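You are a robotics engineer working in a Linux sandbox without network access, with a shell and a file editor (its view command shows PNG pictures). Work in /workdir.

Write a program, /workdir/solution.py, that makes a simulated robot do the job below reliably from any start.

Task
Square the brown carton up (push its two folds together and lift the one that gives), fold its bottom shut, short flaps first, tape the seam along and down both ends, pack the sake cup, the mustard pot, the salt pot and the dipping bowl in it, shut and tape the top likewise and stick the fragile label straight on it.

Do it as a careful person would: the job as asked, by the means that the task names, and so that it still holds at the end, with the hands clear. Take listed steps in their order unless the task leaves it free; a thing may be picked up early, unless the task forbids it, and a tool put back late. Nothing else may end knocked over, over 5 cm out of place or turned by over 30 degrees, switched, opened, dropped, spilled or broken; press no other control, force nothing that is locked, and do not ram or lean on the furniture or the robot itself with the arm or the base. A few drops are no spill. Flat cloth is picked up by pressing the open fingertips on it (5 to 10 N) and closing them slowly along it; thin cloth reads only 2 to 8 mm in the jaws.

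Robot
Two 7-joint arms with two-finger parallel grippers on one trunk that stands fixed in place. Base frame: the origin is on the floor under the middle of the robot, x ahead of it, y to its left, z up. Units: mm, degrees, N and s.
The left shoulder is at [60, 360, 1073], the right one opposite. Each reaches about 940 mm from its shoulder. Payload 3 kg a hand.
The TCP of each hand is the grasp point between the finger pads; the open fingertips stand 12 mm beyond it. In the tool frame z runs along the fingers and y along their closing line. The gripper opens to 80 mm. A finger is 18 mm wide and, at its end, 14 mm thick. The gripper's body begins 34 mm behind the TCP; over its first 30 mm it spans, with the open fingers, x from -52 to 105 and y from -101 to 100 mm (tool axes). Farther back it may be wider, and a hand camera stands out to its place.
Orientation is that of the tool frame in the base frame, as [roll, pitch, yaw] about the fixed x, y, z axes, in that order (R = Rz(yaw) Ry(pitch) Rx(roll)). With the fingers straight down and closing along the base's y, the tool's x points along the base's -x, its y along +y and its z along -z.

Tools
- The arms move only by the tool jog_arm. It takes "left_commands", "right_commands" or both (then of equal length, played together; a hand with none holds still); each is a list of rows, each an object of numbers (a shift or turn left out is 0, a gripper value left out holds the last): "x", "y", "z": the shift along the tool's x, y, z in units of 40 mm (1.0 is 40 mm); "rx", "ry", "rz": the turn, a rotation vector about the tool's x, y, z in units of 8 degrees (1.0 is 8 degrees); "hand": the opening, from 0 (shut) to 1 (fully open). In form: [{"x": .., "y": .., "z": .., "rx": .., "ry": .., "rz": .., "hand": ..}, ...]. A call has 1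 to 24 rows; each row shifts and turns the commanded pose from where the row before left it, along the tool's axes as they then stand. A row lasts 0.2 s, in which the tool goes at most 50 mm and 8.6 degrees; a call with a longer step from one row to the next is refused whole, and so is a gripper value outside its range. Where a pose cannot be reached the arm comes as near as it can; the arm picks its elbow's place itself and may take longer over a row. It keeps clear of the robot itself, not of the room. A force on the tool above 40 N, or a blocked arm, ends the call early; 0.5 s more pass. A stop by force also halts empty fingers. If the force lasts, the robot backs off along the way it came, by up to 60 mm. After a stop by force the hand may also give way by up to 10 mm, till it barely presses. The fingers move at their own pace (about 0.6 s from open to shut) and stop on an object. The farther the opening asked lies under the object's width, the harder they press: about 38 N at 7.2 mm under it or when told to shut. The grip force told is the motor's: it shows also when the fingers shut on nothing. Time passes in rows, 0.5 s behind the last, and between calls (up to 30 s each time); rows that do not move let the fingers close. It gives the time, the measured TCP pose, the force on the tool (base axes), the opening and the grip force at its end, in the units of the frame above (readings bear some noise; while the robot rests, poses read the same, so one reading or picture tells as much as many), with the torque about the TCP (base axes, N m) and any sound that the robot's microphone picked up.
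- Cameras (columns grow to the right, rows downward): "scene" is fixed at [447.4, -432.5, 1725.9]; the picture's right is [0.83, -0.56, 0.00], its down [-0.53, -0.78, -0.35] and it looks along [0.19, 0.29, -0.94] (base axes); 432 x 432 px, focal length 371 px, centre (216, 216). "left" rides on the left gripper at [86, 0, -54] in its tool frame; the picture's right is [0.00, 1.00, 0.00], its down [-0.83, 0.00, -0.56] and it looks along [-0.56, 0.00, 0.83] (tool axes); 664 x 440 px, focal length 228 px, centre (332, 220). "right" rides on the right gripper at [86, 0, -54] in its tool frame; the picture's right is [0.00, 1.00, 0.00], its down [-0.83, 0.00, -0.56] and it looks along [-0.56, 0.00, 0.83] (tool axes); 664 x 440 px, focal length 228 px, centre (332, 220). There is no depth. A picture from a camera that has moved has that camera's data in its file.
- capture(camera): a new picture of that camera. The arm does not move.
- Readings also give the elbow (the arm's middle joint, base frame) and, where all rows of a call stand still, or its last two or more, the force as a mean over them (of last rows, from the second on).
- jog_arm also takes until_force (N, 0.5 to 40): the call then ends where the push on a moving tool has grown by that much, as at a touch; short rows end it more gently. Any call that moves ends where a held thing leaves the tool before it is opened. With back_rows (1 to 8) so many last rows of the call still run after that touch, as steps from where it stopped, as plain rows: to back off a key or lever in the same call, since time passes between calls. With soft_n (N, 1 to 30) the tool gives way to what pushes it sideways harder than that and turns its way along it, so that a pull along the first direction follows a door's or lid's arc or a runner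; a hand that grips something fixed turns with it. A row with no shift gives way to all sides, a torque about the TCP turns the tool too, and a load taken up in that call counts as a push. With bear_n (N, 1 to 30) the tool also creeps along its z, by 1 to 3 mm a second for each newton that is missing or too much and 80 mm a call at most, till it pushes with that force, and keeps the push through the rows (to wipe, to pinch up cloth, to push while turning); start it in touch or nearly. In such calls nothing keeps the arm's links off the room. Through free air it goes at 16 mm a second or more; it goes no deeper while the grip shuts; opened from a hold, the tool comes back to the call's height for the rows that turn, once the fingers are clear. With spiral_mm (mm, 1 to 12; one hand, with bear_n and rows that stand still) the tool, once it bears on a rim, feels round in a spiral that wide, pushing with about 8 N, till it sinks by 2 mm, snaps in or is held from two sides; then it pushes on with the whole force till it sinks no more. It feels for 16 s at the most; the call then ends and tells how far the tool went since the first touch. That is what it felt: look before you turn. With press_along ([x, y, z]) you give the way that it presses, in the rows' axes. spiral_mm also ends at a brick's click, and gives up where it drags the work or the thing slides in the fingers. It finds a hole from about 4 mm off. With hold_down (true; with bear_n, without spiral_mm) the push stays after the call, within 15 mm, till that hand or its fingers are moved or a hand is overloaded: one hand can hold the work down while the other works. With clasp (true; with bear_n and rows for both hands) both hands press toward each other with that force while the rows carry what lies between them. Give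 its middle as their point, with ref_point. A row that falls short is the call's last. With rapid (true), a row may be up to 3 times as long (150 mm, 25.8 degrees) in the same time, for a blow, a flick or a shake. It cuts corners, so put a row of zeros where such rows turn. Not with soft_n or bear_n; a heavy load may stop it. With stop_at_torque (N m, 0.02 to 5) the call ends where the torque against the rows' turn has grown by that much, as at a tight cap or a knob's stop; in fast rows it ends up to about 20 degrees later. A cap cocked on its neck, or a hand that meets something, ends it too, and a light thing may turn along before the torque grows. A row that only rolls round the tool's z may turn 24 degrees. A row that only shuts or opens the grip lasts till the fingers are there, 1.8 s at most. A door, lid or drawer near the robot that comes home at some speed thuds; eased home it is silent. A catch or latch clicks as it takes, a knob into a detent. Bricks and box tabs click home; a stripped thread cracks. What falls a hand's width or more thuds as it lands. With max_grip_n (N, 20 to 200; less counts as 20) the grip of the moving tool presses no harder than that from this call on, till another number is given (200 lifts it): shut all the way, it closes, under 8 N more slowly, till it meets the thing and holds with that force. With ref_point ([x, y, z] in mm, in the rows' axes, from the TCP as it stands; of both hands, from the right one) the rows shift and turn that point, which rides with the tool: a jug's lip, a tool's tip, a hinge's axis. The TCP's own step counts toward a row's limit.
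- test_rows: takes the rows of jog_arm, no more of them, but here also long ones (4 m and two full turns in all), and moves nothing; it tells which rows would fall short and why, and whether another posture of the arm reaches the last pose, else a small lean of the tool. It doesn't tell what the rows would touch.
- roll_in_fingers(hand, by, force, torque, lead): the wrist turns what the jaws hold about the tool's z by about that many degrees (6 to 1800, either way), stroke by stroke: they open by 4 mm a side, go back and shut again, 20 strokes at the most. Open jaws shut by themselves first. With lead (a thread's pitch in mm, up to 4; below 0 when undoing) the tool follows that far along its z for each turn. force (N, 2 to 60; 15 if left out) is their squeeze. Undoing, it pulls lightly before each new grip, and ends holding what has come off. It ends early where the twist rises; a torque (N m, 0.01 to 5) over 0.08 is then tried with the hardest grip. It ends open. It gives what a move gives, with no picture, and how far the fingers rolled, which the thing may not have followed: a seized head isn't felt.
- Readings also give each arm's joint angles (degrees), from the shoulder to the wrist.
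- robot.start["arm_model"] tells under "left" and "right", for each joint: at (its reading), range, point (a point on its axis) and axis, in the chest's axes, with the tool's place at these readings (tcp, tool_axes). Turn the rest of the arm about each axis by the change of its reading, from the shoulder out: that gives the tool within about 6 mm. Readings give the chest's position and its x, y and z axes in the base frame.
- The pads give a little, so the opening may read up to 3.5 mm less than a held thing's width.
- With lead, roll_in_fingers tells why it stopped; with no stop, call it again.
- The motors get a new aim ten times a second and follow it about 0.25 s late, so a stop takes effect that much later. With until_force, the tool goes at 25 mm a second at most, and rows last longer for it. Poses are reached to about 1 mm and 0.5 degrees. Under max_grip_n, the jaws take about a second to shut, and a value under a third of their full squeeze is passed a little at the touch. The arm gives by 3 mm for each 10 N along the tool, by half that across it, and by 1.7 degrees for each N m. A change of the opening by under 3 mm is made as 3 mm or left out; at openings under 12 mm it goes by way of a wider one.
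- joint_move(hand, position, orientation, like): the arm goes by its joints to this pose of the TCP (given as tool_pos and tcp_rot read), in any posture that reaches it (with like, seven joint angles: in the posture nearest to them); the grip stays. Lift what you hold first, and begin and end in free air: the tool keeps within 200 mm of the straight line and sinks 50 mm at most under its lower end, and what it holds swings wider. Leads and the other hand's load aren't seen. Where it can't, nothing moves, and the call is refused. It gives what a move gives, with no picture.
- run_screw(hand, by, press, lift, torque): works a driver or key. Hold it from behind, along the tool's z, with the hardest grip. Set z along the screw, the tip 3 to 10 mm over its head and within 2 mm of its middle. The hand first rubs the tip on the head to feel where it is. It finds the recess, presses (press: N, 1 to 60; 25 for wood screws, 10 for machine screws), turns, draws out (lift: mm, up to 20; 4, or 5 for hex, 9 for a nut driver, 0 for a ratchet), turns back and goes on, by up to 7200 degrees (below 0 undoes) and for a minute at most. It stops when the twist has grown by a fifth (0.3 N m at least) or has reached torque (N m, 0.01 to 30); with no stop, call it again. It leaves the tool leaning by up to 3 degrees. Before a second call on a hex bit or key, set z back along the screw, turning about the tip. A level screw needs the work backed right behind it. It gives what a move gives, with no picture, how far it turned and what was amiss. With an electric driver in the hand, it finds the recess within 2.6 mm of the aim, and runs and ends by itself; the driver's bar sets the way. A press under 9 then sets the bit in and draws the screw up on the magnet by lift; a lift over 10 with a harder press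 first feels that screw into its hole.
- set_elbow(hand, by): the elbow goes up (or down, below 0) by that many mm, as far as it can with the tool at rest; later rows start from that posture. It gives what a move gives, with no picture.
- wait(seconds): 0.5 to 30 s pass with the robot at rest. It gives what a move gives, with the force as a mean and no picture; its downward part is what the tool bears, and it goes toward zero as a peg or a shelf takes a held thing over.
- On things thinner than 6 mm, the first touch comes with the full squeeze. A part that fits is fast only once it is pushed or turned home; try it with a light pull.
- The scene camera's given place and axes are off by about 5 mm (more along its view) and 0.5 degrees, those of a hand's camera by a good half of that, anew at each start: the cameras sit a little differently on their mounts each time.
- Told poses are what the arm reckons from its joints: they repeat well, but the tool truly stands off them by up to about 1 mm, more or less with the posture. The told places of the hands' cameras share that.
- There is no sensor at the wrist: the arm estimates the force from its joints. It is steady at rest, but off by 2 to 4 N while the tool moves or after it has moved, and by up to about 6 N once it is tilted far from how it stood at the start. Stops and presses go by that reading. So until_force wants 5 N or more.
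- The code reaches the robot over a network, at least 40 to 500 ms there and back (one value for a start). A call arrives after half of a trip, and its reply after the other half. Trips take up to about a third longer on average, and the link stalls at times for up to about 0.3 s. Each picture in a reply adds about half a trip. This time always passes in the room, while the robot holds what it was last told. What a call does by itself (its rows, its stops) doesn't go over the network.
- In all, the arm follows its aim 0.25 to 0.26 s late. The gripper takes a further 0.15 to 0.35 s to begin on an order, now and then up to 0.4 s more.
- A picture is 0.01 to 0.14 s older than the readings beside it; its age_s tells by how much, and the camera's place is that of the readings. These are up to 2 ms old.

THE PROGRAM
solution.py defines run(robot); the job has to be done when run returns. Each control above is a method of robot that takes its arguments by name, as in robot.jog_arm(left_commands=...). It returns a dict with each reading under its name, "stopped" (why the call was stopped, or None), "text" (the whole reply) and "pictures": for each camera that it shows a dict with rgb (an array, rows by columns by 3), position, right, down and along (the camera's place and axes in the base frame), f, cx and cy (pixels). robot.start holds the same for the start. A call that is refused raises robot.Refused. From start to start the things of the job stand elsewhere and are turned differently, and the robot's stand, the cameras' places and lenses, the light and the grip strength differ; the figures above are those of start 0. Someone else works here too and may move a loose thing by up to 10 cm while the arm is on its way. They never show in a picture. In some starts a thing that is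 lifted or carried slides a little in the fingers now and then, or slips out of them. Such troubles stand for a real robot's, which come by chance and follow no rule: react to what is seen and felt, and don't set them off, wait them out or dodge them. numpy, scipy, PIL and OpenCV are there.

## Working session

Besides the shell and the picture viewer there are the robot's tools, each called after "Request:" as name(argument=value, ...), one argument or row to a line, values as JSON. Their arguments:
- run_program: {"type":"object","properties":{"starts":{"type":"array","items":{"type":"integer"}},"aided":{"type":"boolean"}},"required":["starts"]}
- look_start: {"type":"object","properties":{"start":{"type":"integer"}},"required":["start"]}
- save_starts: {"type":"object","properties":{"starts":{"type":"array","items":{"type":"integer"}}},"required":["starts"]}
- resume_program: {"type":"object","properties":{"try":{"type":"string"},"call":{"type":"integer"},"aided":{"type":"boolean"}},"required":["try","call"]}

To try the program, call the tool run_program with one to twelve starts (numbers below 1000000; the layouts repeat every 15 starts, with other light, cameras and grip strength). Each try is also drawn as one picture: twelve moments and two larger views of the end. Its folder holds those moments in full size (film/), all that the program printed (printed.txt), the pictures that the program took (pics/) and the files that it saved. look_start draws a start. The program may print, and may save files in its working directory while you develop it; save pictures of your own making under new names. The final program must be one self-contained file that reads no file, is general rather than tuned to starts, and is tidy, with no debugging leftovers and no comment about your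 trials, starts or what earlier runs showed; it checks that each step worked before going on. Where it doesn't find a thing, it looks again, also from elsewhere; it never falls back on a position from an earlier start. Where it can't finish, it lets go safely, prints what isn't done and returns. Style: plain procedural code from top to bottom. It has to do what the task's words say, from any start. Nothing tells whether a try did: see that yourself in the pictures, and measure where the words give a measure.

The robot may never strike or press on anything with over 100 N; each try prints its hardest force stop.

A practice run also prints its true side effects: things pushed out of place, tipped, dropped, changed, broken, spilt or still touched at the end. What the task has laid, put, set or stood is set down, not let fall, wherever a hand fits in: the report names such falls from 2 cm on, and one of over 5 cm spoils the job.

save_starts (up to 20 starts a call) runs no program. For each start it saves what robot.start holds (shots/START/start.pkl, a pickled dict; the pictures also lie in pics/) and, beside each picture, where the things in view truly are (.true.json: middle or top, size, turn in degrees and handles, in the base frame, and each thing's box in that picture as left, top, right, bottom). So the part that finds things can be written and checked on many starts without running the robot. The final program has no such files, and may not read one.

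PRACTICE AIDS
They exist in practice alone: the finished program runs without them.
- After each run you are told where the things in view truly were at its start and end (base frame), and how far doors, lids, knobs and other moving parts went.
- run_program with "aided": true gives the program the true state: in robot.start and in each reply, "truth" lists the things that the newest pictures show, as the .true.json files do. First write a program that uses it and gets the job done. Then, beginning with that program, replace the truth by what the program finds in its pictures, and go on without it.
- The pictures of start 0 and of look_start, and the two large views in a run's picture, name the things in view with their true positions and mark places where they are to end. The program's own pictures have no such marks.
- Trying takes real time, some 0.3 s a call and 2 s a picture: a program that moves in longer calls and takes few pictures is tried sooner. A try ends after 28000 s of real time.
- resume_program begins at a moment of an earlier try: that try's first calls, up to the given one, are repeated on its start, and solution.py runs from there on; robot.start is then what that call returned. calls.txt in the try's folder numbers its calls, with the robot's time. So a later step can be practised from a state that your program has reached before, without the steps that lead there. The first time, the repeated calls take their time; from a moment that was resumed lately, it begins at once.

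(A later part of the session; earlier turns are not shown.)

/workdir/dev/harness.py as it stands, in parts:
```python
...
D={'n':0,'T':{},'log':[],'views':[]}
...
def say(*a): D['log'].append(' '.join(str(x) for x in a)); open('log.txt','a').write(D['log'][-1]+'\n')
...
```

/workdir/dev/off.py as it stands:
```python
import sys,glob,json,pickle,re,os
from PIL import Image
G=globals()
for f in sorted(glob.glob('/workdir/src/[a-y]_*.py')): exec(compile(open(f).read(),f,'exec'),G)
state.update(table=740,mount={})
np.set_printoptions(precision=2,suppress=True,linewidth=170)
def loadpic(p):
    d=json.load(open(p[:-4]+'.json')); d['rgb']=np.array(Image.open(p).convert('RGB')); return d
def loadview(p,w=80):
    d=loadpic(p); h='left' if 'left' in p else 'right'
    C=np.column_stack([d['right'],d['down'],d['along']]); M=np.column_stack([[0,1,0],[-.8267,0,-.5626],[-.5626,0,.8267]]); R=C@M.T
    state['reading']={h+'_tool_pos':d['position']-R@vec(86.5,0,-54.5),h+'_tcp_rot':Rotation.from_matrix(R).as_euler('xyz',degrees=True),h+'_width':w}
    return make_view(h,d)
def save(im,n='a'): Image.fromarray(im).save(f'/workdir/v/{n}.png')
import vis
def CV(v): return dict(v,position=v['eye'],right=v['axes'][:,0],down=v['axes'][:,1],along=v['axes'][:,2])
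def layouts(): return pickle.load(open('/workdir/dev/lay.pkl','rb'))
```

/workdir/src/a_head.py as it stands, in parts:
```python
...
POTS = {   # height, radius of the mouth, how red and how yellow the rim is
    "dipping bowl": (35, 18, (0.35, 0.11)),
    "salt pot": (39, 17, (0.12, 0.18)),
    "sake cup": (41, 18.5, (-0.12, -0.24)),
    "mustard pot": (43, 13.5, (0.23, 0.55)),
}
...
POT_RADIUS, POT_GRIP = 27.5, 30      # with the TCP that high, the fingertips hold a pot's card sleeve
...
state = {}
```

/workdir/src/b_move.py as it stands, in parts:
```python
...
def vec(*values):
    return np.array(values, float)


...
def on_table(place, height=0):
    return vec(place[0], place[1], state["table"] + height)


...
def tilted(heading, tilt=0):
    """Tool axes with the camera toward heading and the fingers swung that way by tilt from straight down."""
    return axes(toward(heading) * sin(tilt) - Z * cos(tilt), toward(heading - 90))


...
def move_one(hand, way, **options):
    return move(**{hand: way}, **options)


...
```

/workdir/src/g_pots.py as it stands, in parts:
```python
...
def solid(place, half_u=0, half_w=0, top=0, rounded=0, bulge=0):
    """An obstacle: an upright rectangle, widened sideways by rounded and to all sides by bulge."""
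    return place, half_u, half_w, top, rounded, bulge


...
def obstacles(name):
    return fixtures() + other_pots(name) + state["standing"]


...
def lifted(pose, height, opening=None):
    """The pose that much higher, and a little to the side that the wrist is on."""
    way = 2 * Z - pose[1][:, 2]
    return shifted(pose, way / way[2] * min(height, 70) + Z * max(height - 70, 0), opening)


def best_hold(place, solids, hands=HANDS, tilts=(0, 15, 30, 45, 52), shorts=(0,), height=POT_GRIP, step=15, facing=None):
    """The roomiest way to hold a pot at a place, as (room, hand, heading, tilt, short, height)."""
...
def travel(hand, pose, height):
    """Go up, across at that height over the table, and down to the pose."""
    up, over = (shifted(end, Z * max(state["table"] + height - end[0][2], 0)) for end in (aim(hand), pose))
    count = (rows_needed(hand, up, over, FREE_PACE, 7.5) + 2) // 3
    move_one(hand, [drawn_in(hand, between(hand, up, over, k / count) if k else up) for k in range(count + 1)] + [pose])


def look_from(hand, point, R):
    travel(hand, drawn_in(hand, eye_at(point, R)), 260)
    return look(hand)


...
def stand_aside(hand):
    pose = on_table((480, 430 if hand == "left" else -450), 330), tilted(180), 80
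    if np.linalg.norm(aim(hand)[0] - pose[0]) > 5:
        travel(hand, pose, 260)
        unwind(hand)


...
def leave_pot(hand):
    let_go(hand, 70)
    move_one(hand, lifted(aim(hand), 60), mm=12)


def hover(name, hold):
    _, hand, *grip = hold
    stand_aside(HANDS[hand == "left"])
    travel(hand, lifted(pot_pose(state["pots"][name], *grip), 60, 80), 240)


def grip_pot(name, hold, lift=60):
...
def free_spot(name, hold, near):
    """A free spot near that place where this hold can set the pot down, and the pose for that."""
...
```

View /workdir/v/a.png

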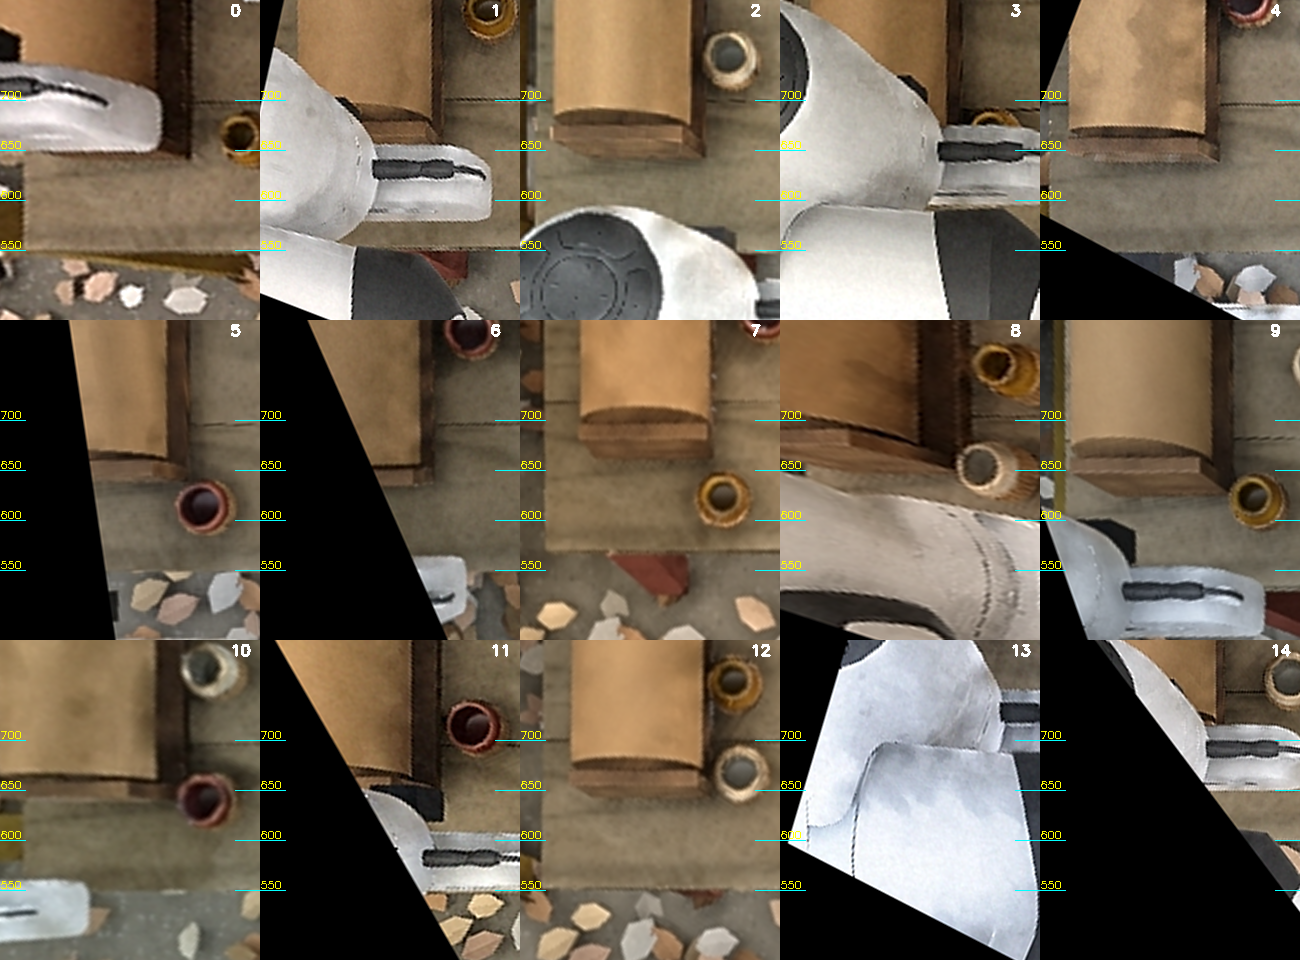

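```bash
cd /workdir/dev; cat ob.py ed.py watch; ls -la ../runs/068_start*/dev.pkl | head -3; grep -n "stopped\|limit" ../runs/080_start43/log.txt | grep -v "as was asked" | cut -c1-220 | head; cat ../src/h_box.py
```

```text
# ob.py run picL picR base short long [x y yaw]: overlay of find_box
from off import *
def setup(run,stage=None):
    d=glob.glob(f'/workdir/runs/{run}*')[0]; f=sorted(glob.glob(d+'/at_*.pkl'),key=lambda p:pickle.load(open(p,'rb'))['n'])[-1] if stage is None else f'{d}/at_{stage}.pkl'
    state.update(pickle.load(open(f,'rb'))); return d
def overlay(v,rows,place,s=2,col=(0,255,255)):
    im=cv2.resize(v['rgb'],None,fx=s,fy=s,interpolation=cv2.INTER_CUBIC)
    P=project(v,np.array([local(place,*r[:3]) for r in rows]))
    for p in P: cv2.circle(im,tuple(np.round((p+.5)*s-.5).astype(int)),1,col,-1)
    c=((P.min(0)+P.max(0))/2*s).astype(int); x0=np.clip(c[0]-300,0,im.shape[1]-600); y0=np.clip(c[1]-280,0,im.shape[0]-560)
    return im[y0:y0+560,x0:x0+600]
if __name__=='__main__':
    a=sys.argv; d=setup(a[1]); views=[loadview(glob.glob(f'{d}/pics/{n}_*.png')[0]) for n in a[2:4]]; shape=list(map(float,a[4:7]))
    g=vec(*a[7:10]) if len(a)>7 else state['box']
    place,score=find_box(views,g,(16,16,7),shape)[:2]; print(place,score)
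    F=box_faces(*shape); walls,flaps=list(F[:4]),list(F[4:])
    rows=np.vstack([outline([c + b, c, c + a], 10, ANY, False) for c, a, b in walls]+[outline([c, c + b, c + a + b, c + a], 10, ANY, False) for c, a, b in flaps])
    save(np.hstack([overlay(v,unhidden(rows,v,place,walls+flaps),place) for v in views]))
def sub(p,*pairs):
    p='/workdir/src/'+p+'.py'; s=open(p).read()
    for a,b in zip(pairs[::2],pairs[1::2]):
        assert a in s,(p,a)
        s=s.replace(a,b)
    open(p,'w').write(s)
def redef(p,name,text):
    import re
    p='/workdir/src/'+p+'.py'; s=open(p).read(); a=s.index('def '+name+'(')
    m=re.search(r'\n\n\n',s[a:]); b=a+m.start() if m else len(s)
    open(p,'w').write(s[:a]+text.strip('\n')+s[b:])
find_box find_flat find_gun find_pot find_label feel_table pick_pot taped begin_strip feel_wall
 hook_pot
find_fallen_pot right_pot right_gun
mouth_heading
-rw-r--r-- 1 agent agent    9994 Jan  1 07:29 ../runs/068_start13/dev.pkl
-rw-r--r-- 1 agent agent 7033810 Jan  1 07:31 ../runs/068_start14/dev.pkl
-rw-r--r-- 1 agent agent 7030169 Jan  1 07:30 ../runs/068_start2/dev.pkl
111:82 drag:9 R[0,1,0]w40 stopped in row 11 (right hand): the force on the tool passed its limit at 40 N (the readings are from after the stop); the command C[643,-255,866]/-20/90 bb=88 fb=88 lw=87
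# ---------------------------------------------------------------- squaring the carton up

def within_reach(flat):
    """Where the flat carton has to lie for the left hand to reach its left fold."""
    way = (shoulder("left") - local(flat, -195, 0, 0)) * (1, 1, 0)
    return flat + unit(way) * max(np.linalg.norm(way) - 755, 0)


def lying_spot():
    return vec(660, np.clip(state["gun"][1] + 225, -240, -165), -25)


def carton_way():
    """The parts of the table that the carton and the fingers pass over till it stands."""
    flat, near, lying = state["box"], within_reach(state["box"]), lying_spot()
    parts = np.linspace(0, 1, 6)
    return ([solid(flat + (near - flat) * part, 181, 127, rounded=8) for part in parts]
            + [solid(near + (lying - near) * part, 80, 127, rounded=12) for part in parts]
            + [solid(near, 222, 100, rounded=6), solid(lying, 112, 127, rounded=12), solid((*WORK_SPOT, 0), rounded=150)])


def locate_flat():
    for shift in (-70, -130):
        view = look_from("right", on_table(state["box"], 330) + X * shift, tilted(180, 20))
        flat = find_flat([view], state["box"], (110, 110, 20), 0)
        if flat is not None:
            moved = np.linalg.norm(flat[:3] - state["box"])
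            state["box"] = flat[:3]
            return moved
    raise RuntimeError("the flat carton can't be seen")


def make_room():
    """Clear the pots out of the carton's way and draw it within reach of both hands."""
    for _ in range(5):
        clear_pots(carton_way())
        stand_aside("left")
        if locate_flat() > 10:
            continue
        flat, near = state["box"], within_reach(state["box"])
        if np.linalg.norm(near - flat) < 12:
            return
        drag(local(flat, 0, 0, 10), near - flat)
        state["box"] = near
    raise RuntimeError("the flat carton could not be brought within reach")


def at_folds(place, front, side, squeeze=1, left_tilt=0, right_tilt=0):
    """Both hands' poses against the two folds, while the lower walls rise at these angles from their shared edge."""
    u, edge = toward(place[2]), local(place, 0, 0, BOARD)
    inward = u * cos((side - front) / 2) + Z * sin((side - front) / 2)
    corner = BOARD * sin((front + side) / 2)
    left = edge + (Z * sin(front) - u * cos(front)) * 2 * HALF_LENGTH + inward * (0.75 * squeeze - corner)
    right = edge + (Z * sin(side) + u * cos(side)) * 2 * HALF_WIDTH - inward * (0.25 * squeeze - corner)
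    left_axes, right_axes = tilted(place[2] + 180, -left_tilt), tilted(place[2], -right_tilt)
    return (left - left_axes @ vec(-9, 0, 9), left_axes, 50), (right - right_axes @ vec(-9, 0, 4), right_axes, 50)


def move_both(pairs, **options):
    return move(*map(list, zip(*pairs)), **options)


def feel_table(hand):
    """Touch the table under the upright fingers and tell its height."""
    require(move_one(hand, shifted(aim(hand), -Z * 14), mm=1, until_force=6), "the fingers don't feel the table")
    height = measured(hand)[0][2] - 12
    move_one(hand, shifted(aim(hand), Z * 3))
    return height


def square_up():
    """Push the folds together, lift the left one, overbend the creases so that they stay, and lay the tube down."""
    flat, lying = state["box"], lying_spot()
    edge, middle, end = (vec(*local(place, u, 0, 0)[:2], place[2]) for place, u in ((flat, 30), (lying, 30), (lying, 105)))
    for hand, pose in zip(HANDS[::-1], at_folds(edge + toward(edge[2]) * 5, 0, 2, -26)[::-1]):
        travel(hand, shifted(pose, Z * 30), 200)
    move(*[shifted(aim(hand), -Z * 24) for hand in HANDS], mm=8)
    heights = [feel_table(hand) for hand in HANDS]
    require(max(abs(height - state["table"]) for height in heights) < 5, "a hand came down on the carton")
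    state["table"] = np.mean(heights)
    move(*at_folds(edge, 0, 2, -20), mm=10)
    move(*at_folds(edge, 0, 2, 26), mm=4)
    rising = [(5, 2, 26), (12, 2, 24), (18, 4, 16), (22, 12, 6), (27, 22, 3), (35, 35, 2, 15, 5), (45, 45, 1, 25, 10)]
    move_both([at_folds(edge, *shape) for shape in rising], mm=9, deg=4)
    move_both([at_folds(edge + (middle - edge) * k / 6, 45, 45, 1, 25, 10) for k in range(1, 7)], mm=9, deg=4)
    move_both([at_folds(middle, *shape) for shape in ((52, 52, 1, 28, 15), (58, 58, 1, 30, 18), (67, 67, 1, 30, 20))], mm=9, deg=4)
    call("wait", seconds=30)
    lowering = [(0, 56, 56, 28, 15), (0.1, 46, 56, 28, 10), (0.3, 35, 66, 30, 5), (0.5, 25, 75, 30, 0), (0.75, 14, 85, 30, 0), (1, 6, 91, 30, 0)]
    for part, front, side, *tilts in lowering:
        move(*at_folds(middle + (end - middle) * part, front, side, 1, *tilts), mm=9, deg=4)
    u = toward(lying[2])
    move(shifted(aim("left"), -u * 20), shifted(aim("right"), u * 25), mm=2)
    move([shifted(aim("left"), -u * 40 + Z * 10), shifted(aim("left"), -u * 50 + Z * 230)], shifted(aim("right"), u * 20 + Z * 80), mm=20)
    state["box"] = lying


def stand_up():
    """Take the lying tube by its upper near flap and stand it on its top flaps, bottom up."""
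    def upended(part):
        point = on_table(grip + (local(goal, 40, 76.75, 0) - grip) * part, 223 * sin(90 * part) + level * cos(90 * part) + 5)
        return tips_at(point, turn(Z, (ACROSS - place[2]) * part) @ turn(u, -90 * part) @ R)

    goal, roof = vec(*WORK_SPOT, ACROSS), outline(rectangle(-106, 106, -127, 127, 157), 12, (4, 4, 2))
    for attempt in range(4):
        views = look_from_stations(state["box"] + (40 - 20 * attempt, 0, 0))
        place, score = fit(views, roof, state["box"], (110, 110, 16, 10) if attempt else (70, 50, 8, 10), 5)
        if score < 0.4:
            continue
        u, w = toward(place[2]), toward(place[2] + 90)
        level, R = 155.25 + place[3], axes(w, Z)
        grip = local(place, 40, -97.5, level)
        stand_aside("left")
        move(right=[(grip - w * 60 + Z * 120, tilted(place[2] - 90, -10), 60), tips_at(grip - w * 50, R)])
        move(right=tips_at(grip, R), mm=15)
        if 2 < shut("right", 30) < 6:
            with suppress(Slip):
                move(right=[upended(part) for part in np.linspace(0, 1, 13)], mm=15, deg=5)
                move(right=shifted(upended(1), -Z * 7), mm=2, until_force=6)
        done = np.degrees(np.arcsin(np.clip(-aim("right")[1][2, 2], 0, 1))) / 90
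        let_go("right", 40)
        move(right=shifted(aim("right"), -60 * aim("right")[1][:, 2]), mm=15)
        if done > 0.65:
            state["box"] = place[:3] + (goal - place[:3]) * done
            return
    raise RuntimeError("the squared carton could not be stood up")


# ---------------------------------------------------------------- flaps

def turn_box(shape, side, goal):
    """Slide the carton to a place by the flap on one side (given as a heading from the seam)."""
    base, short, long = shape
    depth, hinge, splay = (HALF_WIDTH, WALL + BOARD, -long / 2) if side else (HALF_LENGTH, WALL, -short / 2)

    def pinch(place, out=47, opening=None):
        n = toward(place[2] + side)
        flap = n * sin(splay) + Z * cos(splay)
        point = on_table(place, base + hinge) + n * (depth + BOARD / 2) + flap * out
        return tips_at(point, axes(-flap, n if side else -n), opening)

    for _ in range(4):
        start = locate_box(*shape)
        if (abs(start - goal) < (15, 15, 7)).all():
            return
        stand_aside("left")
        move(right=pinch(start, 110, 80))
        move(right=pinch(start), mm=12)
        if 2 < shut("right", 30) < 6:
            with suppress(Slip):
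                move(right=[shifted(pinch(start + (goal - start) * part), Z) for part in np.linspace(0, 1, 8)], mm=15, deg=5)
            done = min(np.linspace(0, 1, 21), key=lambda part: np.linalg.norm(pinch(start + (goal - start) * part)[0] - aim("right")[0]))
            state["box"] = start + (goal - start) * done
        let_go("right", 80)
        move(right=pinch(state["box"], 110), mm=15)
    raise RuntimeError("the carton could not be turned")


def fold_short_flaps(base, start, end):
    """Plough both short flaps in with one finger each, and hold them far past level, since they spring back.
    False if they jam."""
    def plough(angle, away=0, up=0):
        radius, stand_off = np.interp(angle, (0, 50), (50, 36)), BOARD + 14 * max(cos(angle + 25), 0)
        poses = []
        for side in (-1, 1):
            R = turn(toward(state["box"][2] + 90), 25 * side) @ tilted(state["box"][2] - 90)
            pad = on_box(side * (HALF_LENGTH - radius * sin(angle) + stand_off * cos(angle) + away), 0,
                         base + WALL + radius * cos(angle) + stand_off * sin(angle) + up)
            poses.append(tips_at(pad - R[:, 1] * side * 40, R, 80))
        return poses

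    move_both([plough(start, 25, 80), plough(start, 25)])
    if move_both([plough(angle) for angle in np.linspace(start, 36, 5)], mm=5, until_force=14):
        move_both([plough(start, 25), plough(start, 25, 80)], mm=12)
        return False
    move_both([plough(angle) for angle in np.linspace(48, end, 10)], mm=6)
    call("wait", seconds=25)
    move_both([plough(130), plough(110), plough(85), plough(60), plough(40, 0, 100)], mm=12)
    return True


def long_plough(base, side, angle, away=0, up=0):
    radius, stand_off = np.interp(angle, (0, 90), (56, 50)), BOARD + 9 * abs(sin(angle - 52))
    point = on_box(0, side * (HALF_WIDTH - radius * sin(angle) + stand_off * cos(angle) + away),
                   base + WALL + BOARD + radius * cos(angle) + stand_off * sin(angle) + up)
    return tips_at(point, tilted(state["box"][2] + 90 * side, -38), 70)


def fold_long_flaps(base, start, hands):
    """Plough the long flaps on these hands' sides shut, and hold them there."""
    sides = {hand: 1 if hand == "left" else -1 for hand in hands}
    move(**{hand: [long_plough(base, side, start, 50, 80), long_plough(base, side, start, 35)] for hand, side in sides.items()})
    move(**{hand: [long_plough(base, side, angle) for angle in np.linspace(start, 96, 10)] for hand, side in sides.items()}, mm=6, deg=4)


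def fold_long_flaps_over_pots():
    """Over the pots the short flaps can't be overbent. They would jam the first long flap unless they are held down."""
    press = tips_at(on_box(0, 55, WALL - 5), tilted(state["box"][2] + 90), 72)
    move([shifted(press, Z * 110), shifted(press, Z * 40)], long_plough(0, -1, -45, 50, 80))
    move(left=press, mm=6)
    fold_long_flaps(0, -45, ["right"])
    move(left=shifted(press, Z * 90), mm=15)
    fold_long_flaps(0, -60, ["left"])


def hold_seam(base):
    """The left hand takes over both long flaps, astride the seam at its near end."""
    def astride(angle):
        point = on_box(-60, 62 - 62 * sin(angle) + BOARD * cos(angle), base + WALL + BOARD + 62 * cos(angle) + BOARD * sin(angle))
        return tips_at(point, tilted(state["box"][2] + 130, -38), 20, edge=9)

    call("wait", seconds=15)
    move(left=[long_plough(base, 1, 70), long_plough(base, 1, 40), astride(35)], mm=10, deg=4)
    move(left=[astride(angle) for angle in (55, 70, 80, 90, 95)], mm=6, deg=4)
    move(right=[long_plough(base, -1, 96, 40, 30), long_plough(base, -1, 96, 160, 90)], mm=20)


def splay_flaps(heading, depth, hinge, angle):
    """Bend two opposite top flaps outward; heading points to the left hand's one."""
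    def push(bend, up=0):
        radius, stand_off = np.interp(bend, (0, 90), (54, 50)), 9 * abs(cos(bend - 15))
        middle = on_table(state["box"], hinge + radius * cos(bend) + stand_off * sin(bend) + up)
        return [tips_at(middle + toward(way) * (depth + radius * sin(bend) - stand_off * cos(bend)), tilted(way, -15), 64)
                for way in (heading, heading + 180)]

    move_both([push(40, 110), push(-8, 45)])
    move_both([push(bend) for bend in np.linspace(-8, angle, 7)], mm=7)
    move_both([push(angle * 0.7), push(angle * 0.4), push(12), push(12, 60), push(40, 110)], mm=12)


def turn_over():
    """Clasp the carton by its long walls and roll it end over end in two quarter turns, setting it down between."""
    def clasp(u, z, roll, dip, gap):
        poses, rolled = [], turn(toward(state["box"][2] + 90), roll)
        for side in (1, -1):
            R = tilted(state["box"][2] + 90 * side, dip - 90)
            poses.append(tips_at(on_box(u, side * (HALF_WIDTH + BOARD + gap + 9 * abs(sin(dip))), z), rolled @ R, 60))
        return poses

    move_both([clasp(-45, 250, 0, 50, 50), clasp(-45, 150, 0, 12, 20)])
    move(*clasp(-45, 150, 0, 12, -4), mm=5)
    move(*clasp(-45, 160, 0, 10, -4), mm=5)
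    state["box"] = vec(*WORK_SPOT, -6)
    move_both([clasp(-45, 200, 0, 0, -4), clasp(-30, 235, 20, 0, -4), clasp(0, 235, 70, 0, -4),
               clasp(15, 200, 90, 0, -4), clasp(15, 165, 90, 0, -4)], mm=10, deg=5)
    move(*clasp(15, 152, 90, 0, -4), mm=3)
    move_both([clasp(15, 152, 90, 0, 15), clasp(-45, 152, 90, 0, 15)], mm=10)
    move(*clasp(-45, 152, 90, 0, -4), mm=5)
    move_both([clasp(-45, 180, 90, 0, -4), clasp(-30, 195, 110, 0, -4), clasp(0, 195, 150, 0, -4),
               clasp(20, 165, 180, 0, -4), clasp(20, 125, 180, -13, -4), clasp(20, 102, 180, -14, -4)], mm=10, deg=5)
    move(*clasp(20, 88, 180, -14, -4), mm=3)
    move_both([clasp(20, 90, 180, -14, 12), clasp(10, 150, 180, -25, 45), clasp(-10, 280, 180, -25, 80)], mm=15)
    state["box"] = state["box"] - toward(state["box"][2]) * 25
```

```bash
cd /workdir; sed -n 100,118p runs/080_start43/log.txt | cut -c1-260; cat src/i_tape.py src/k_label.py
```

```text
   OFF right [ 0.  -1.6  3.7]
75 hold_seam:6 L[0,2,3]w70 R[-1,-3,8]w70  C[643,-255,866]/-20/90 lw=87
76 hold_seam:7 L[-2,-3,-2]w20  C[644,-254,866]/-20/90 bb=53 lw=87
77 hold_seam:8 L[-1,-2,6]w20  C[644,-255,866]/-20/90 lw=87
   OFF left [0.1 0.6 3.7]
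78 hold_seam:9 R[1,0,-1]w70  C[643,-256,866]/-20/90 lw=87
== tape_bottom 78
79 look_from:1 R[-1,1,1]w80  C[643,-256,866]/-20/90 lw=87
80 look_from:2 cap right C[643,-256,866]/-20/90 lw=87
   find_gun [] -> [ 821.9 -478.9    0.7]
81 drag:8 R[-1,0,-1]w40  C[643,-255,866]/-20/90 lw=87
82 drag:9 R[0,1,0]w40 stopped in row 11 (right hand): the force on the tool passed its limit at 40 N (the readings are from after the stop); the command C[643,-255,866]/-20/90 bb=88 fb=88 lw=87
83 drag:10 R[-1,-2,6]w41  C[643,-256,866]/-20/90 bb=88 fb=88 lw=87 gun[821,-464,769]/0
   OFF right [ 0.6 -2.1  3.5]
84 drag:11 R[-1,0,-1]w40  C[643,-256,866]/-20/90 bb=88 fb=88 lw=87
85 look_from:1 R[0,0,0]w80  C[643,-256,866]/-20/90 bb=88 fb=88 lw=87
86 look_from:2 cap right C[643,-256,866]/-20/90 bb=88 fb=88 lw=87
   find_gun [] -> [ 822.1 -464.     0.4]
87 grip_handle:1 R[0,1,-1]w56  C[643,-256,866]/-20/90 bb=88 fb=88 lw=87
# ---------------------------------------------------------------- tape

def gun_grip(place, lift=0):
    return local(place, GUN_GRIP, -17, 29 + lift), tilted(place[2] + 180, GUN_TILT), None


def tail_grip(place, side=1):
    """A hold of the end of the gun's handle, from which it can swing."""
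    return local(place, -130, -17 * side, 29), tilted(90 + (place[2] - 90) % 180), None


def shut_box():
    return solid(state["box"], HALF_LENGTH + BOARD, HALF_WIDTH + BOARD, SKIRT + HEIGHT)


def gun_room(pose):
    """The room that the right hand, opened for the handle, has there from the paper roll and from the carton."""
    return [gap_to(hand_balls("right", shifted(pose, 0, 56)), [thing]).min() for thing in (fixtures()[-1], shut_box())]


def grippable(place, spare, grip=gun_grip):
    """The nearest place at which the hand gets at the gun's handle with that much to spare."""
    while np.linalg.norm(wrist("right", grip(place))[0] - shoulder("right")) > ARM - spare:
        place = place - X * 2
    while gun_room(grip(place))[1] < spare - 3:
        place = place - Y * 2
    while gun_room(grip(place))[0] < spare - 3:
        place = place + Y * 2
    return place


def grip_handle(pose):
    travel("right", shifted(pose, Z * 45, 56), 220)
    return not move(right=pose, mm=8, until_force=12) and 19 < shut("right", 200) < 25


def locate_gun():
    for shift in (-130, -190):
        view = look_from("right", on_table(state["gun"], 300) + X * shift, tilted(180, 8))
        place = find_gun([view], state["gun"], (110, 110, 40))
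        if place is not None:
            if np.linalg.norm((place - state["gun"])[:2]) > 35:   # someone else has given it a new place
                state["gun home"] = place
            state["gun"] = place
            return place
    raise RuntimeError("the tape gun can't be seen")


def right_gun(place, side):
    """Lift the gun by its tail till it hangs, and lay it down between carton and paper roll, hub up and nose ahead."""
    grip, nose = tail_grip(place, side), on_table((850, (state["box"][1] - 50 + state["rolls"][1]) / 2), 29)
    R = turn(Z, 90 - 90 * side - place[2]) @ grip[1]
    arc = [(nose - X * 285 * cos(a) + Z * 268 * sin(a), turn(Y, -a / 2) @ R, None) for a in range(90, -1, -10)]
    if grip_handle(grip):
        hanging = [between("right", shifted(grip, Z * 300), shifted(arc[0], Z * 30), part) for part in np.linspace(0, 1, 6)]
        with suppress(Slip):
            move(right=[drawn_in("right", pose) for pose in hanging] + arc, mm=12, deg=6)
    let_go("right", 56)


def recover_gun():
    """Find the gun after it has slipped out of the fingers, and bring it to lie so that it can be taken again."""
    let_go("right", 56)
    for attempt in range(8):
        views = [look_from("right", on_table((x, y), 380 + 5 * attempt), tilted(*way))
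                 for x, y, *way in ((800, -420, 350, 30), (700, -470, 180, 28), (560, -420, 180, 15))]
        for side in (1, -1):
            place = find_gun(views, (750, -430, 35), (240, 260, 180), side)
            if place is not None:
                break
        else:
            continue
        handy = side > 0 and -100 < place[2] < 170
        grip, state["gun"] = gun_grip if handy else lambda at: tail_grip(at, side), place
        if (grippable(place, 3, grip) != place).any():
            drag(local(place, 36, 9.5 * side, 57), grippable(place, 20, grip) - place, [shut_box()])
        elif handy:
            return
        else:
            right_gun(place, side)
    raise RuntimeError("the tape gun fell and could not be got back")


def drag_gun(goal):
    """Slide the gun over the table: by the end of its handle if the hand has room there, else by its hub."""
    grip, shift = tail_grip(state["gun"]), (goal - state["gun"]) * (1, 1, 0)
    if min(reach_to_spare("right", grip), *gun_room(grip), *gun_room(shifted(grip, shift))) < 3:
        drag(local(state["gun"], 36, 9.5, 57), shift)
    else:
        if grip_handle(grip):
            with suppress(Slip):
                move(right=shifted(aim("right"), shift), mm=8)
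        let_go("right", 56)
    state["gun"] = goal


def lay_gun(place, slowly_from=12):
    move(right=gun_grip(place, slowly_from), mm=20)
    move(right=gun_grip(place, -6), mm=2, until_force=9)
    let_go("right", 56)
    move(right=gun_grip(place, 150), mm=20)
    state["gun"] = place


def take_gun():
    """Grip the gun's handle and lift it, anew if it slides in the fingers. Gives the place to put it back in."""
    def handle_pixels():
        shade = shades(look("right"), 1.5)[280:380, 200:460]
        return shade[..., 1] - shade[..., 2] > 0.3

    for attempt in range(8):
        place = locate_gun()
        if (grippable(place, 3) != place).any():
            drag_gun(grippable(place, 12))
        elif not grip_handle(gun_grip(place)):
            let_go("right", 56)
        else:
            rest, before = grippable(state["gun home"], 8), handle_pixels()
            state["taken at"]["right"] = gun_grip(rest)
            lift = 150 if abs(place[2] - rest[2]) < 30 else 210   # to swing round, it has to clear the carton
            way = [between("right", gun_grip(place, lift), gun_grip(rest, lift), part) for part in (0, 0.5, 1)]
            move(right=[drawn_in("right", pose) for pose in way], mm=10)
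            if attempt > 2 or (before != handle_pixels()).sum() < 0.25 * before.sum():
                return rest
            lay_gun(rest, 70)
    raise RuntimeError("the tape gun could not be picked up")


def return_gun():
    for _ in range(3):
        if np.linalg.norm((locate_gun() - state["gun home"])[:2]) < 30:
            return
        drag_gun(state["gun home"] + (state["gun"] - state["gun home"]) * 0.15)
    raise RuntimeError("the tape gun isn't back in its place")


def gun_at(u, z, lean, w=0):
    """The pose that has the gun's roller at (u, w, z) of the carton, its handle leaning toward the robot."""
    along = toward(state["box"][2])
    nose, back = along * sin(lean) - Z * cos(lean), along * cos(lean) + Z * sin(lean)
    R = axes(np.cross(back, nose), back) @ turn(Y, GUN_TILT)
    return on_box(u, w, z) - nose * (143 - GUN_GRIP) + back * 33, R, None


def feel_wall(us, z, lean):
    """Edge the roller through these u till the tape is heard to take on an end of the carton, or that end is felt.
    Gives the u at which it bears lightly, or None."""
    way, pushes, state["heard"] = np.sign(us[-1] - us[0]), [], ""
    for u in us:
        move(right=gun_at(u, z, lean), mm=3)
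        pushes.append(-way * force("right") @ toward(state["box"][2]))
        if "rip" in state["heard"] or len(pushes) > 2 and pushes[-1] - min(pushes[1:]) > 5.5:
            return u + way
    return None


def begin_strip(top):
    """Roll the tape up the far end and to the middle of the seam. Gives the u of that end as the roller felt it and
    the roller's height, or None if the tape didn't take."""
    move(right=[gun_at(150, top + 30, 5), gun_at(135, top - 45, 5)], mm=25, deg=6)
    weight = force("right")[2]
    wall = feel_wall(range(131, 99, -2), top - 45, 5)
    if wall is None:
        move(right=gun_at(150, top - 45, 5), mm=10)
        return None
    end = wall - 6
    move(right=gun_at(wall, top, 5), mm=5)
    move(right=[gun_at(end + 7 * cos(a), top + 7 * sin(a), 5 + a / 9) for a in (30, 60, 90)] + [gun_at(end - 20, top + 7, 15)], mm=3)
    level = top + 7
    while force("right")[2] - weight < 11 and level > top - 2:
        level -= 1
        move(right=gun_at(end - 20, level, 15), mm=3)
    move(right=gun_at(0, level, 15), mm=6)
    if "rip" in state["heard"] and "snap" not in state["heard"]:
        return end, level
    move(right=gun_at(0, top + 40, 5), mm=10)
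    return None


def end_strip(top, far_end, level):
    """Roll the tape on and down the near end, and tip the gun till its blade cuts. False if it broke before."""
    end = far_end - 2 * (HALF_LENGTH + BOARD)
    move(right=[gun_at(u, level - 1, lean) for u, lean in ((-40, 30), (-80, 45), (end, 55))], mm=10, deg=3)
    corner = [gun_at(end - off, top + up, lean) for off, up, lean in ((5, 5.5, 62), (10, 3, 69), (17, -2, 76), (17, -9, 76))]
    move(shifted(aim("left"), -Z * 4), corner, mm=4)
    whole = "snap" not in state["heard"]
    wall = feel_wall(end + np.arange(-16, 6, 1.2), top - 9, 76) or end + 5
    move(right=gun_at(wall + 1.5, top - 48, 76), mm=3)
    move(right=[gun_at(wall + 0.5, top - 48, lean) for lean in range(70, 39, -5)], mm=6)
    move(right=[gun_at(-160, top - 48, 37), gun_at(-160, top + 40, 20)], mm=10)
    return whole


def taped(top):
    """Look at the carton from both ends: does the tape run along the seam and down both of them?"""
    views, end = [], HALF_LENGTH + BOARD
    for hand, side in zip(HANDS, (-1, 1)):
        views.append(look_from(hand, on_box(230 * side, 0, top + 140), tilted(state["box"][2] + 90 - 90 * side)))
        travel(hand, station(hand, state["box"]), 260)

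    def orange(view, u, z):
        shade = sample(view, vec(*[on_box(u, w, z) for w in (-10, 0, 10, -50, -40, 40, 50)]), 1.5)
        return np.median(shade[:3, 1:3].sum(1)) - np.median(shade[3:, 1:3].sum(1)) > 0.12

    return (all(orange(views[0], u, top) or orange(views[1], u, top) for u in range(-90, 91, 30))
            and all(orange(view, side * end, top - depth) for view, side in zip(views, (-1, 1)) for depth in (15, 35)))


def hold_beside_seam(top):
    press = tips_at(on_box(0, 50, top - 7), tilted(state["box"][2] + 90, -42), 70, edge=9)
    move(left=shifted(aim("left"), Z * 15), mm=5)
    move(left=[shifted(aim("left"), Z * 50 + toward(state["box"][2] + 90) * 80), shifted(press, Z * 30)], mm=20)
    move(left=press, mm=5)


def lay_strip(top):
    """While the left hand holds the carton, tape it from its far end to its near end, and lay the gun down.
    True if the tape went on in one piece."""
    rest = take_gun()
    halfway = between("right", gun_grip(rest, 250), gun_at(60, top + 40, 5, -170), 0.5)
    move(right=[halfway, gun_at(150, top + 30, 5, -150)], mm=25, deg=6)
    begun, whole = begin_strip(top) or begin_strip(top), False
    if begun:
        hold_beside_seam(top)
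        whole = end_strip(top, *begun)
    else:
        move(right=gun_at(150, top + 40, 5), mm=10)
    move(right=[gun_at(-40, top + 40, 5, -170), halfway, gun_grip(rest, 150)], mm=25, deg=6)
    lay_gun(rest)
    return whole


def tape_seam(base):
    for attempt in range(8):
        try:
            whole = lay_strip(base + HEIGHT)
        except Slip:
            recover_gun()
            continue
        move(left=shifted(aim("left"), Z * 80 + toward(state["box"][2] + 90) * 40), mm=20)
        locate_box(base, 90, 90)
        if (whole or attempt > 1) and taped(base + HEIGHT):
            return
        fold_long_flaps(base, 20, HANDS)
        hold_seam(base)
    raise RuntimeError("the tape doesn't cover the seam and both ends")


# ---------------------------------------------------------------- the label

def label_pinch(point, heading, style, opening=None):
    """The left hand's pose with its fingertips at point, one over the other, pointing down toward heading. The style
    gives the camera's side (1 is left) and how far the wrist is swung to the right in the plane of the pads."""
    side, swing = style
    R = turn(toward(heading + 90), -50) @ tilted(heading + 90 * side)
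    return point - R[:, 2] * 12, turn(R[:, 1], side * swing) @ R, opening


def locate_label():
    for x, heading in ((720, 150), (660, 180)):
        view = look_from("left", on_table((x, state["label"][1]), 300), tilted(heading, 10))
        place = find_label([view], state["label"], (110, 110, 30))
        if place is not None:
            state["label"] = place
            return place
    raise RuntimeError("the label can't be seen on its feeder")


def peel_label(bite):
    """Pinch that much of the label's free end in a style that keeps clear of the paper roll, lift it off and tell the style."""
    def room(style):
        pose = label_pinch(local(place, -66, 0, FEEDER + 3), place[2], style, 36)
        return min(8, *gap_to(hand_balls("left", pose), fixtures()[3:]))

    place = locate_label()
    style = max(((1, 0), (1, 10), (-1, 0), (-1, 10), (-1, 20), (-1, 28)), key=room)
    travel("left", drawn_in("left", (local(place, -110, 0, 240), tilted(place[2] + 90 * style[0]), 36)), 240)
    unwind("left")   # turned first and tilted after, the wrist doesn't flip over
    travel("left", label_pinch(local(place, -72, 0, FEEDER + 12), place[2], style, 36), 240)
    move(left=[label_pinch(local(place, u, 0, FEEDER + z), place[2], style) for u, z in ((-66, 3), (bite - 61, 3), (bite - 57, 8))], mm=5)
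    shut("left", 20)
    move(left=label_pinch(local(place, -90, 0, 150), place[2], style), mm=4)
    move(left=label_pinch(local(place, -110, 0, 240), place[2], style), mm=15)
    return style


def lay_label(style):
    """Touch the carton with the label's far edge and lower the rest about it. The glue clings to the fingers,
    so the right hand holds the label down while they draw off."""
    heading = state["box"][2]
    arc = [label_pinch(on_box(57 - 100 * cos(a), LABEL_ASIDE, HEIGHT + 100 * sin(a)), heading, style)
           for a in np.linspace(55, 15 + 0.3 * style[1], 5)]
    press = tips_at(on_box(46, LABEL_ASIDE, HEIGHT - 3), tilted(heading - 70, -35), 12, edge=9)
    move(left=shifted(arc[0], Z * 40), mm=20)
    move(left=arc[0], mm=8)
    move(left=arc[1:], mm=4)
    travel("right", shifted(press, toward(heading - 70) * 120 + Z * 70), 260)
    move(right=shifted(press, Z * 14), mm=15)
    move(right=press, mm=3)
    let_go("left", 13)
    move(left=shifted(aim("left"), Z * 14 - toward(heading) * 30), mm=3)
    move(left=shifted(aim("left"), Z * 60 - toward(heading) * 30, 80), mm=8)
    move(right=shifted(press, toward(heading - 70) * 20 + Z * 70), mm=10)


def label_on_box():
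    return find_label(look_from_stations(state["box"]), (*on_box(0, LABEL_ASIDE, 0)[:2], state["box"][2]), (40, 40, 30), HEIGHT)


def stick_label():
    stand_aside("right")
    for bite in (16, 18, 20, 17):
        try:
            lay_label(peel_label(bite))
        except Slip:
            move(left=lifted(aim("left"), 80, 36), mm=8)
        place = label_on_box()
        if place is not None:
            break
    require(place is not None, "the label didn't get onto the carton")
    dabs = [tips_at(local(place, u, w, HEIGHT + z), tilted(place[2] + 180), 24)
            for w, direction in ((-8, 1), (8, -1)) for u in np.linspace(48, -48, 7)[::direction] for z in (7, -3, -3, -3, 7)]
    travel("right", shifted(dabs[0], Z * 25), 200)
    move(right=dabs, mm=5)
    move(right=shifted(dabs[-1], Z * 80), mm=20)
    place = label_on_box()
    require(place is not None and abs(place[2] - state["box"][2]) < 5, "the label isn't straight")
```

```bash
cd /workdir/dev; cat > x_tip.py <<'E'

def pack_view(v):
    d={k:v[k] for k in ('eye','axes','f','cx','cy','hand')}
    d['png']=cv2.imencode('.png',v['rgb'])[1]; d['clearpng']=cv2.imencode('.png',v['clear'])[1]; return d
_calibrate=calibrate
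def calibrate(views):
    r=_calibrate(views); state['sv']=views; return r
def record(name,k):
    stand_aside("right")
    views=[look_from("left", on_table((x, y), 380), tilted(heading, 25))
           for x, y, heading in ((600, 60, 150), (640, state["rolls"][0] - 130, 180), (780, 60, 0))]
    t=D['T'][name]; p=vec(*t['centre'][:2],0)
    for n in POTS: state['pots'][n]=vec(*D['T'][n]['centre'][:2],0)
    say('CASE',name,t)
    pickle.dump(dict(name=name,T=D['T'],views=[pack_view(v) for v in views],table=state['table'],rolls=state['rolls'],label=state['label'],box=state['box']),open(f'case{k}.pkl','wb'))
def tipping():
    pickle.dump(dict(views=[pack_view(v) for v in state.pop('sv')],table=state['table'],rolls=state['rolls'],label=state['label'],pots=state['pots'],gun=state['gun']),open('survey.pkl','wb'))
    rng=np.random.default_rng(int(abs(state['reading']['left_force'][0])*1000+state['table']*100))
    state['keep out'],state['standing']=[solid(state['box'],181,127,30)],[]
    k=0
    for name in list(POTS)*3:
        if k>=8: break
        p=state['pots'][name]
        if D['T'][name]['centre'][2]<700: continue
        first=rng.permutation([-30,52,45,-14,0,30])
        hold=next((h for h in (best_hold(p,obstacles(name),tilts=(t,)) for t in first) if h[0]>4),None)
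        if hold is None: continue
        near=(rng.uniform(680,800),rng.uniform(0,state['rolls'][0]-100))
        pose=free_spot(name,(*hold[:3],52 if hold[3]<10 else -30,0,POT_GRIP),near)[1]
        if pose is None: continue
        try:
            hover(name,hold)
            if grip_pot(name,hold):
                travel(hold[1],lifted(pose,60),150)
                move_one(hold[1],lifted(pose,rng.choice([8,8,25,45])),mm=8)
                leave_pot(hold[1])
        except Slip as s: leave_pot(s.args[0])
        record(name,k); k+=1
STEPS=[survey,tipping]
E
./build add=x_tip.py; sed -i 's/\*\[a for a in x\]//' /dev/null; grep -n "at_{n}" harness.py | head -2
```

```text
built 1758
71:            pickle.dump(dict({k:v for k,v in state.items() if k not in('robot','reading')},n=D['n'],now={h:measured(h) for h in HANDS}),open(f'at_{n}.pkl','wb'))sed: couldn't edit /dev/null: not a regular file
```

```bash
cd /workdir/dev; sed -i "s/r=_calibrate(views); state\['sv'\]=views; return r/r=_calibrate(views); SV[:]=views; return r/; s/state.pop('sv')/SV/; s/^_calibrate=calibrate/_calibrate=calibrate; SV=[]/" x_tip.py; ./build add=x_tip.py
```

```text
built 1758
```

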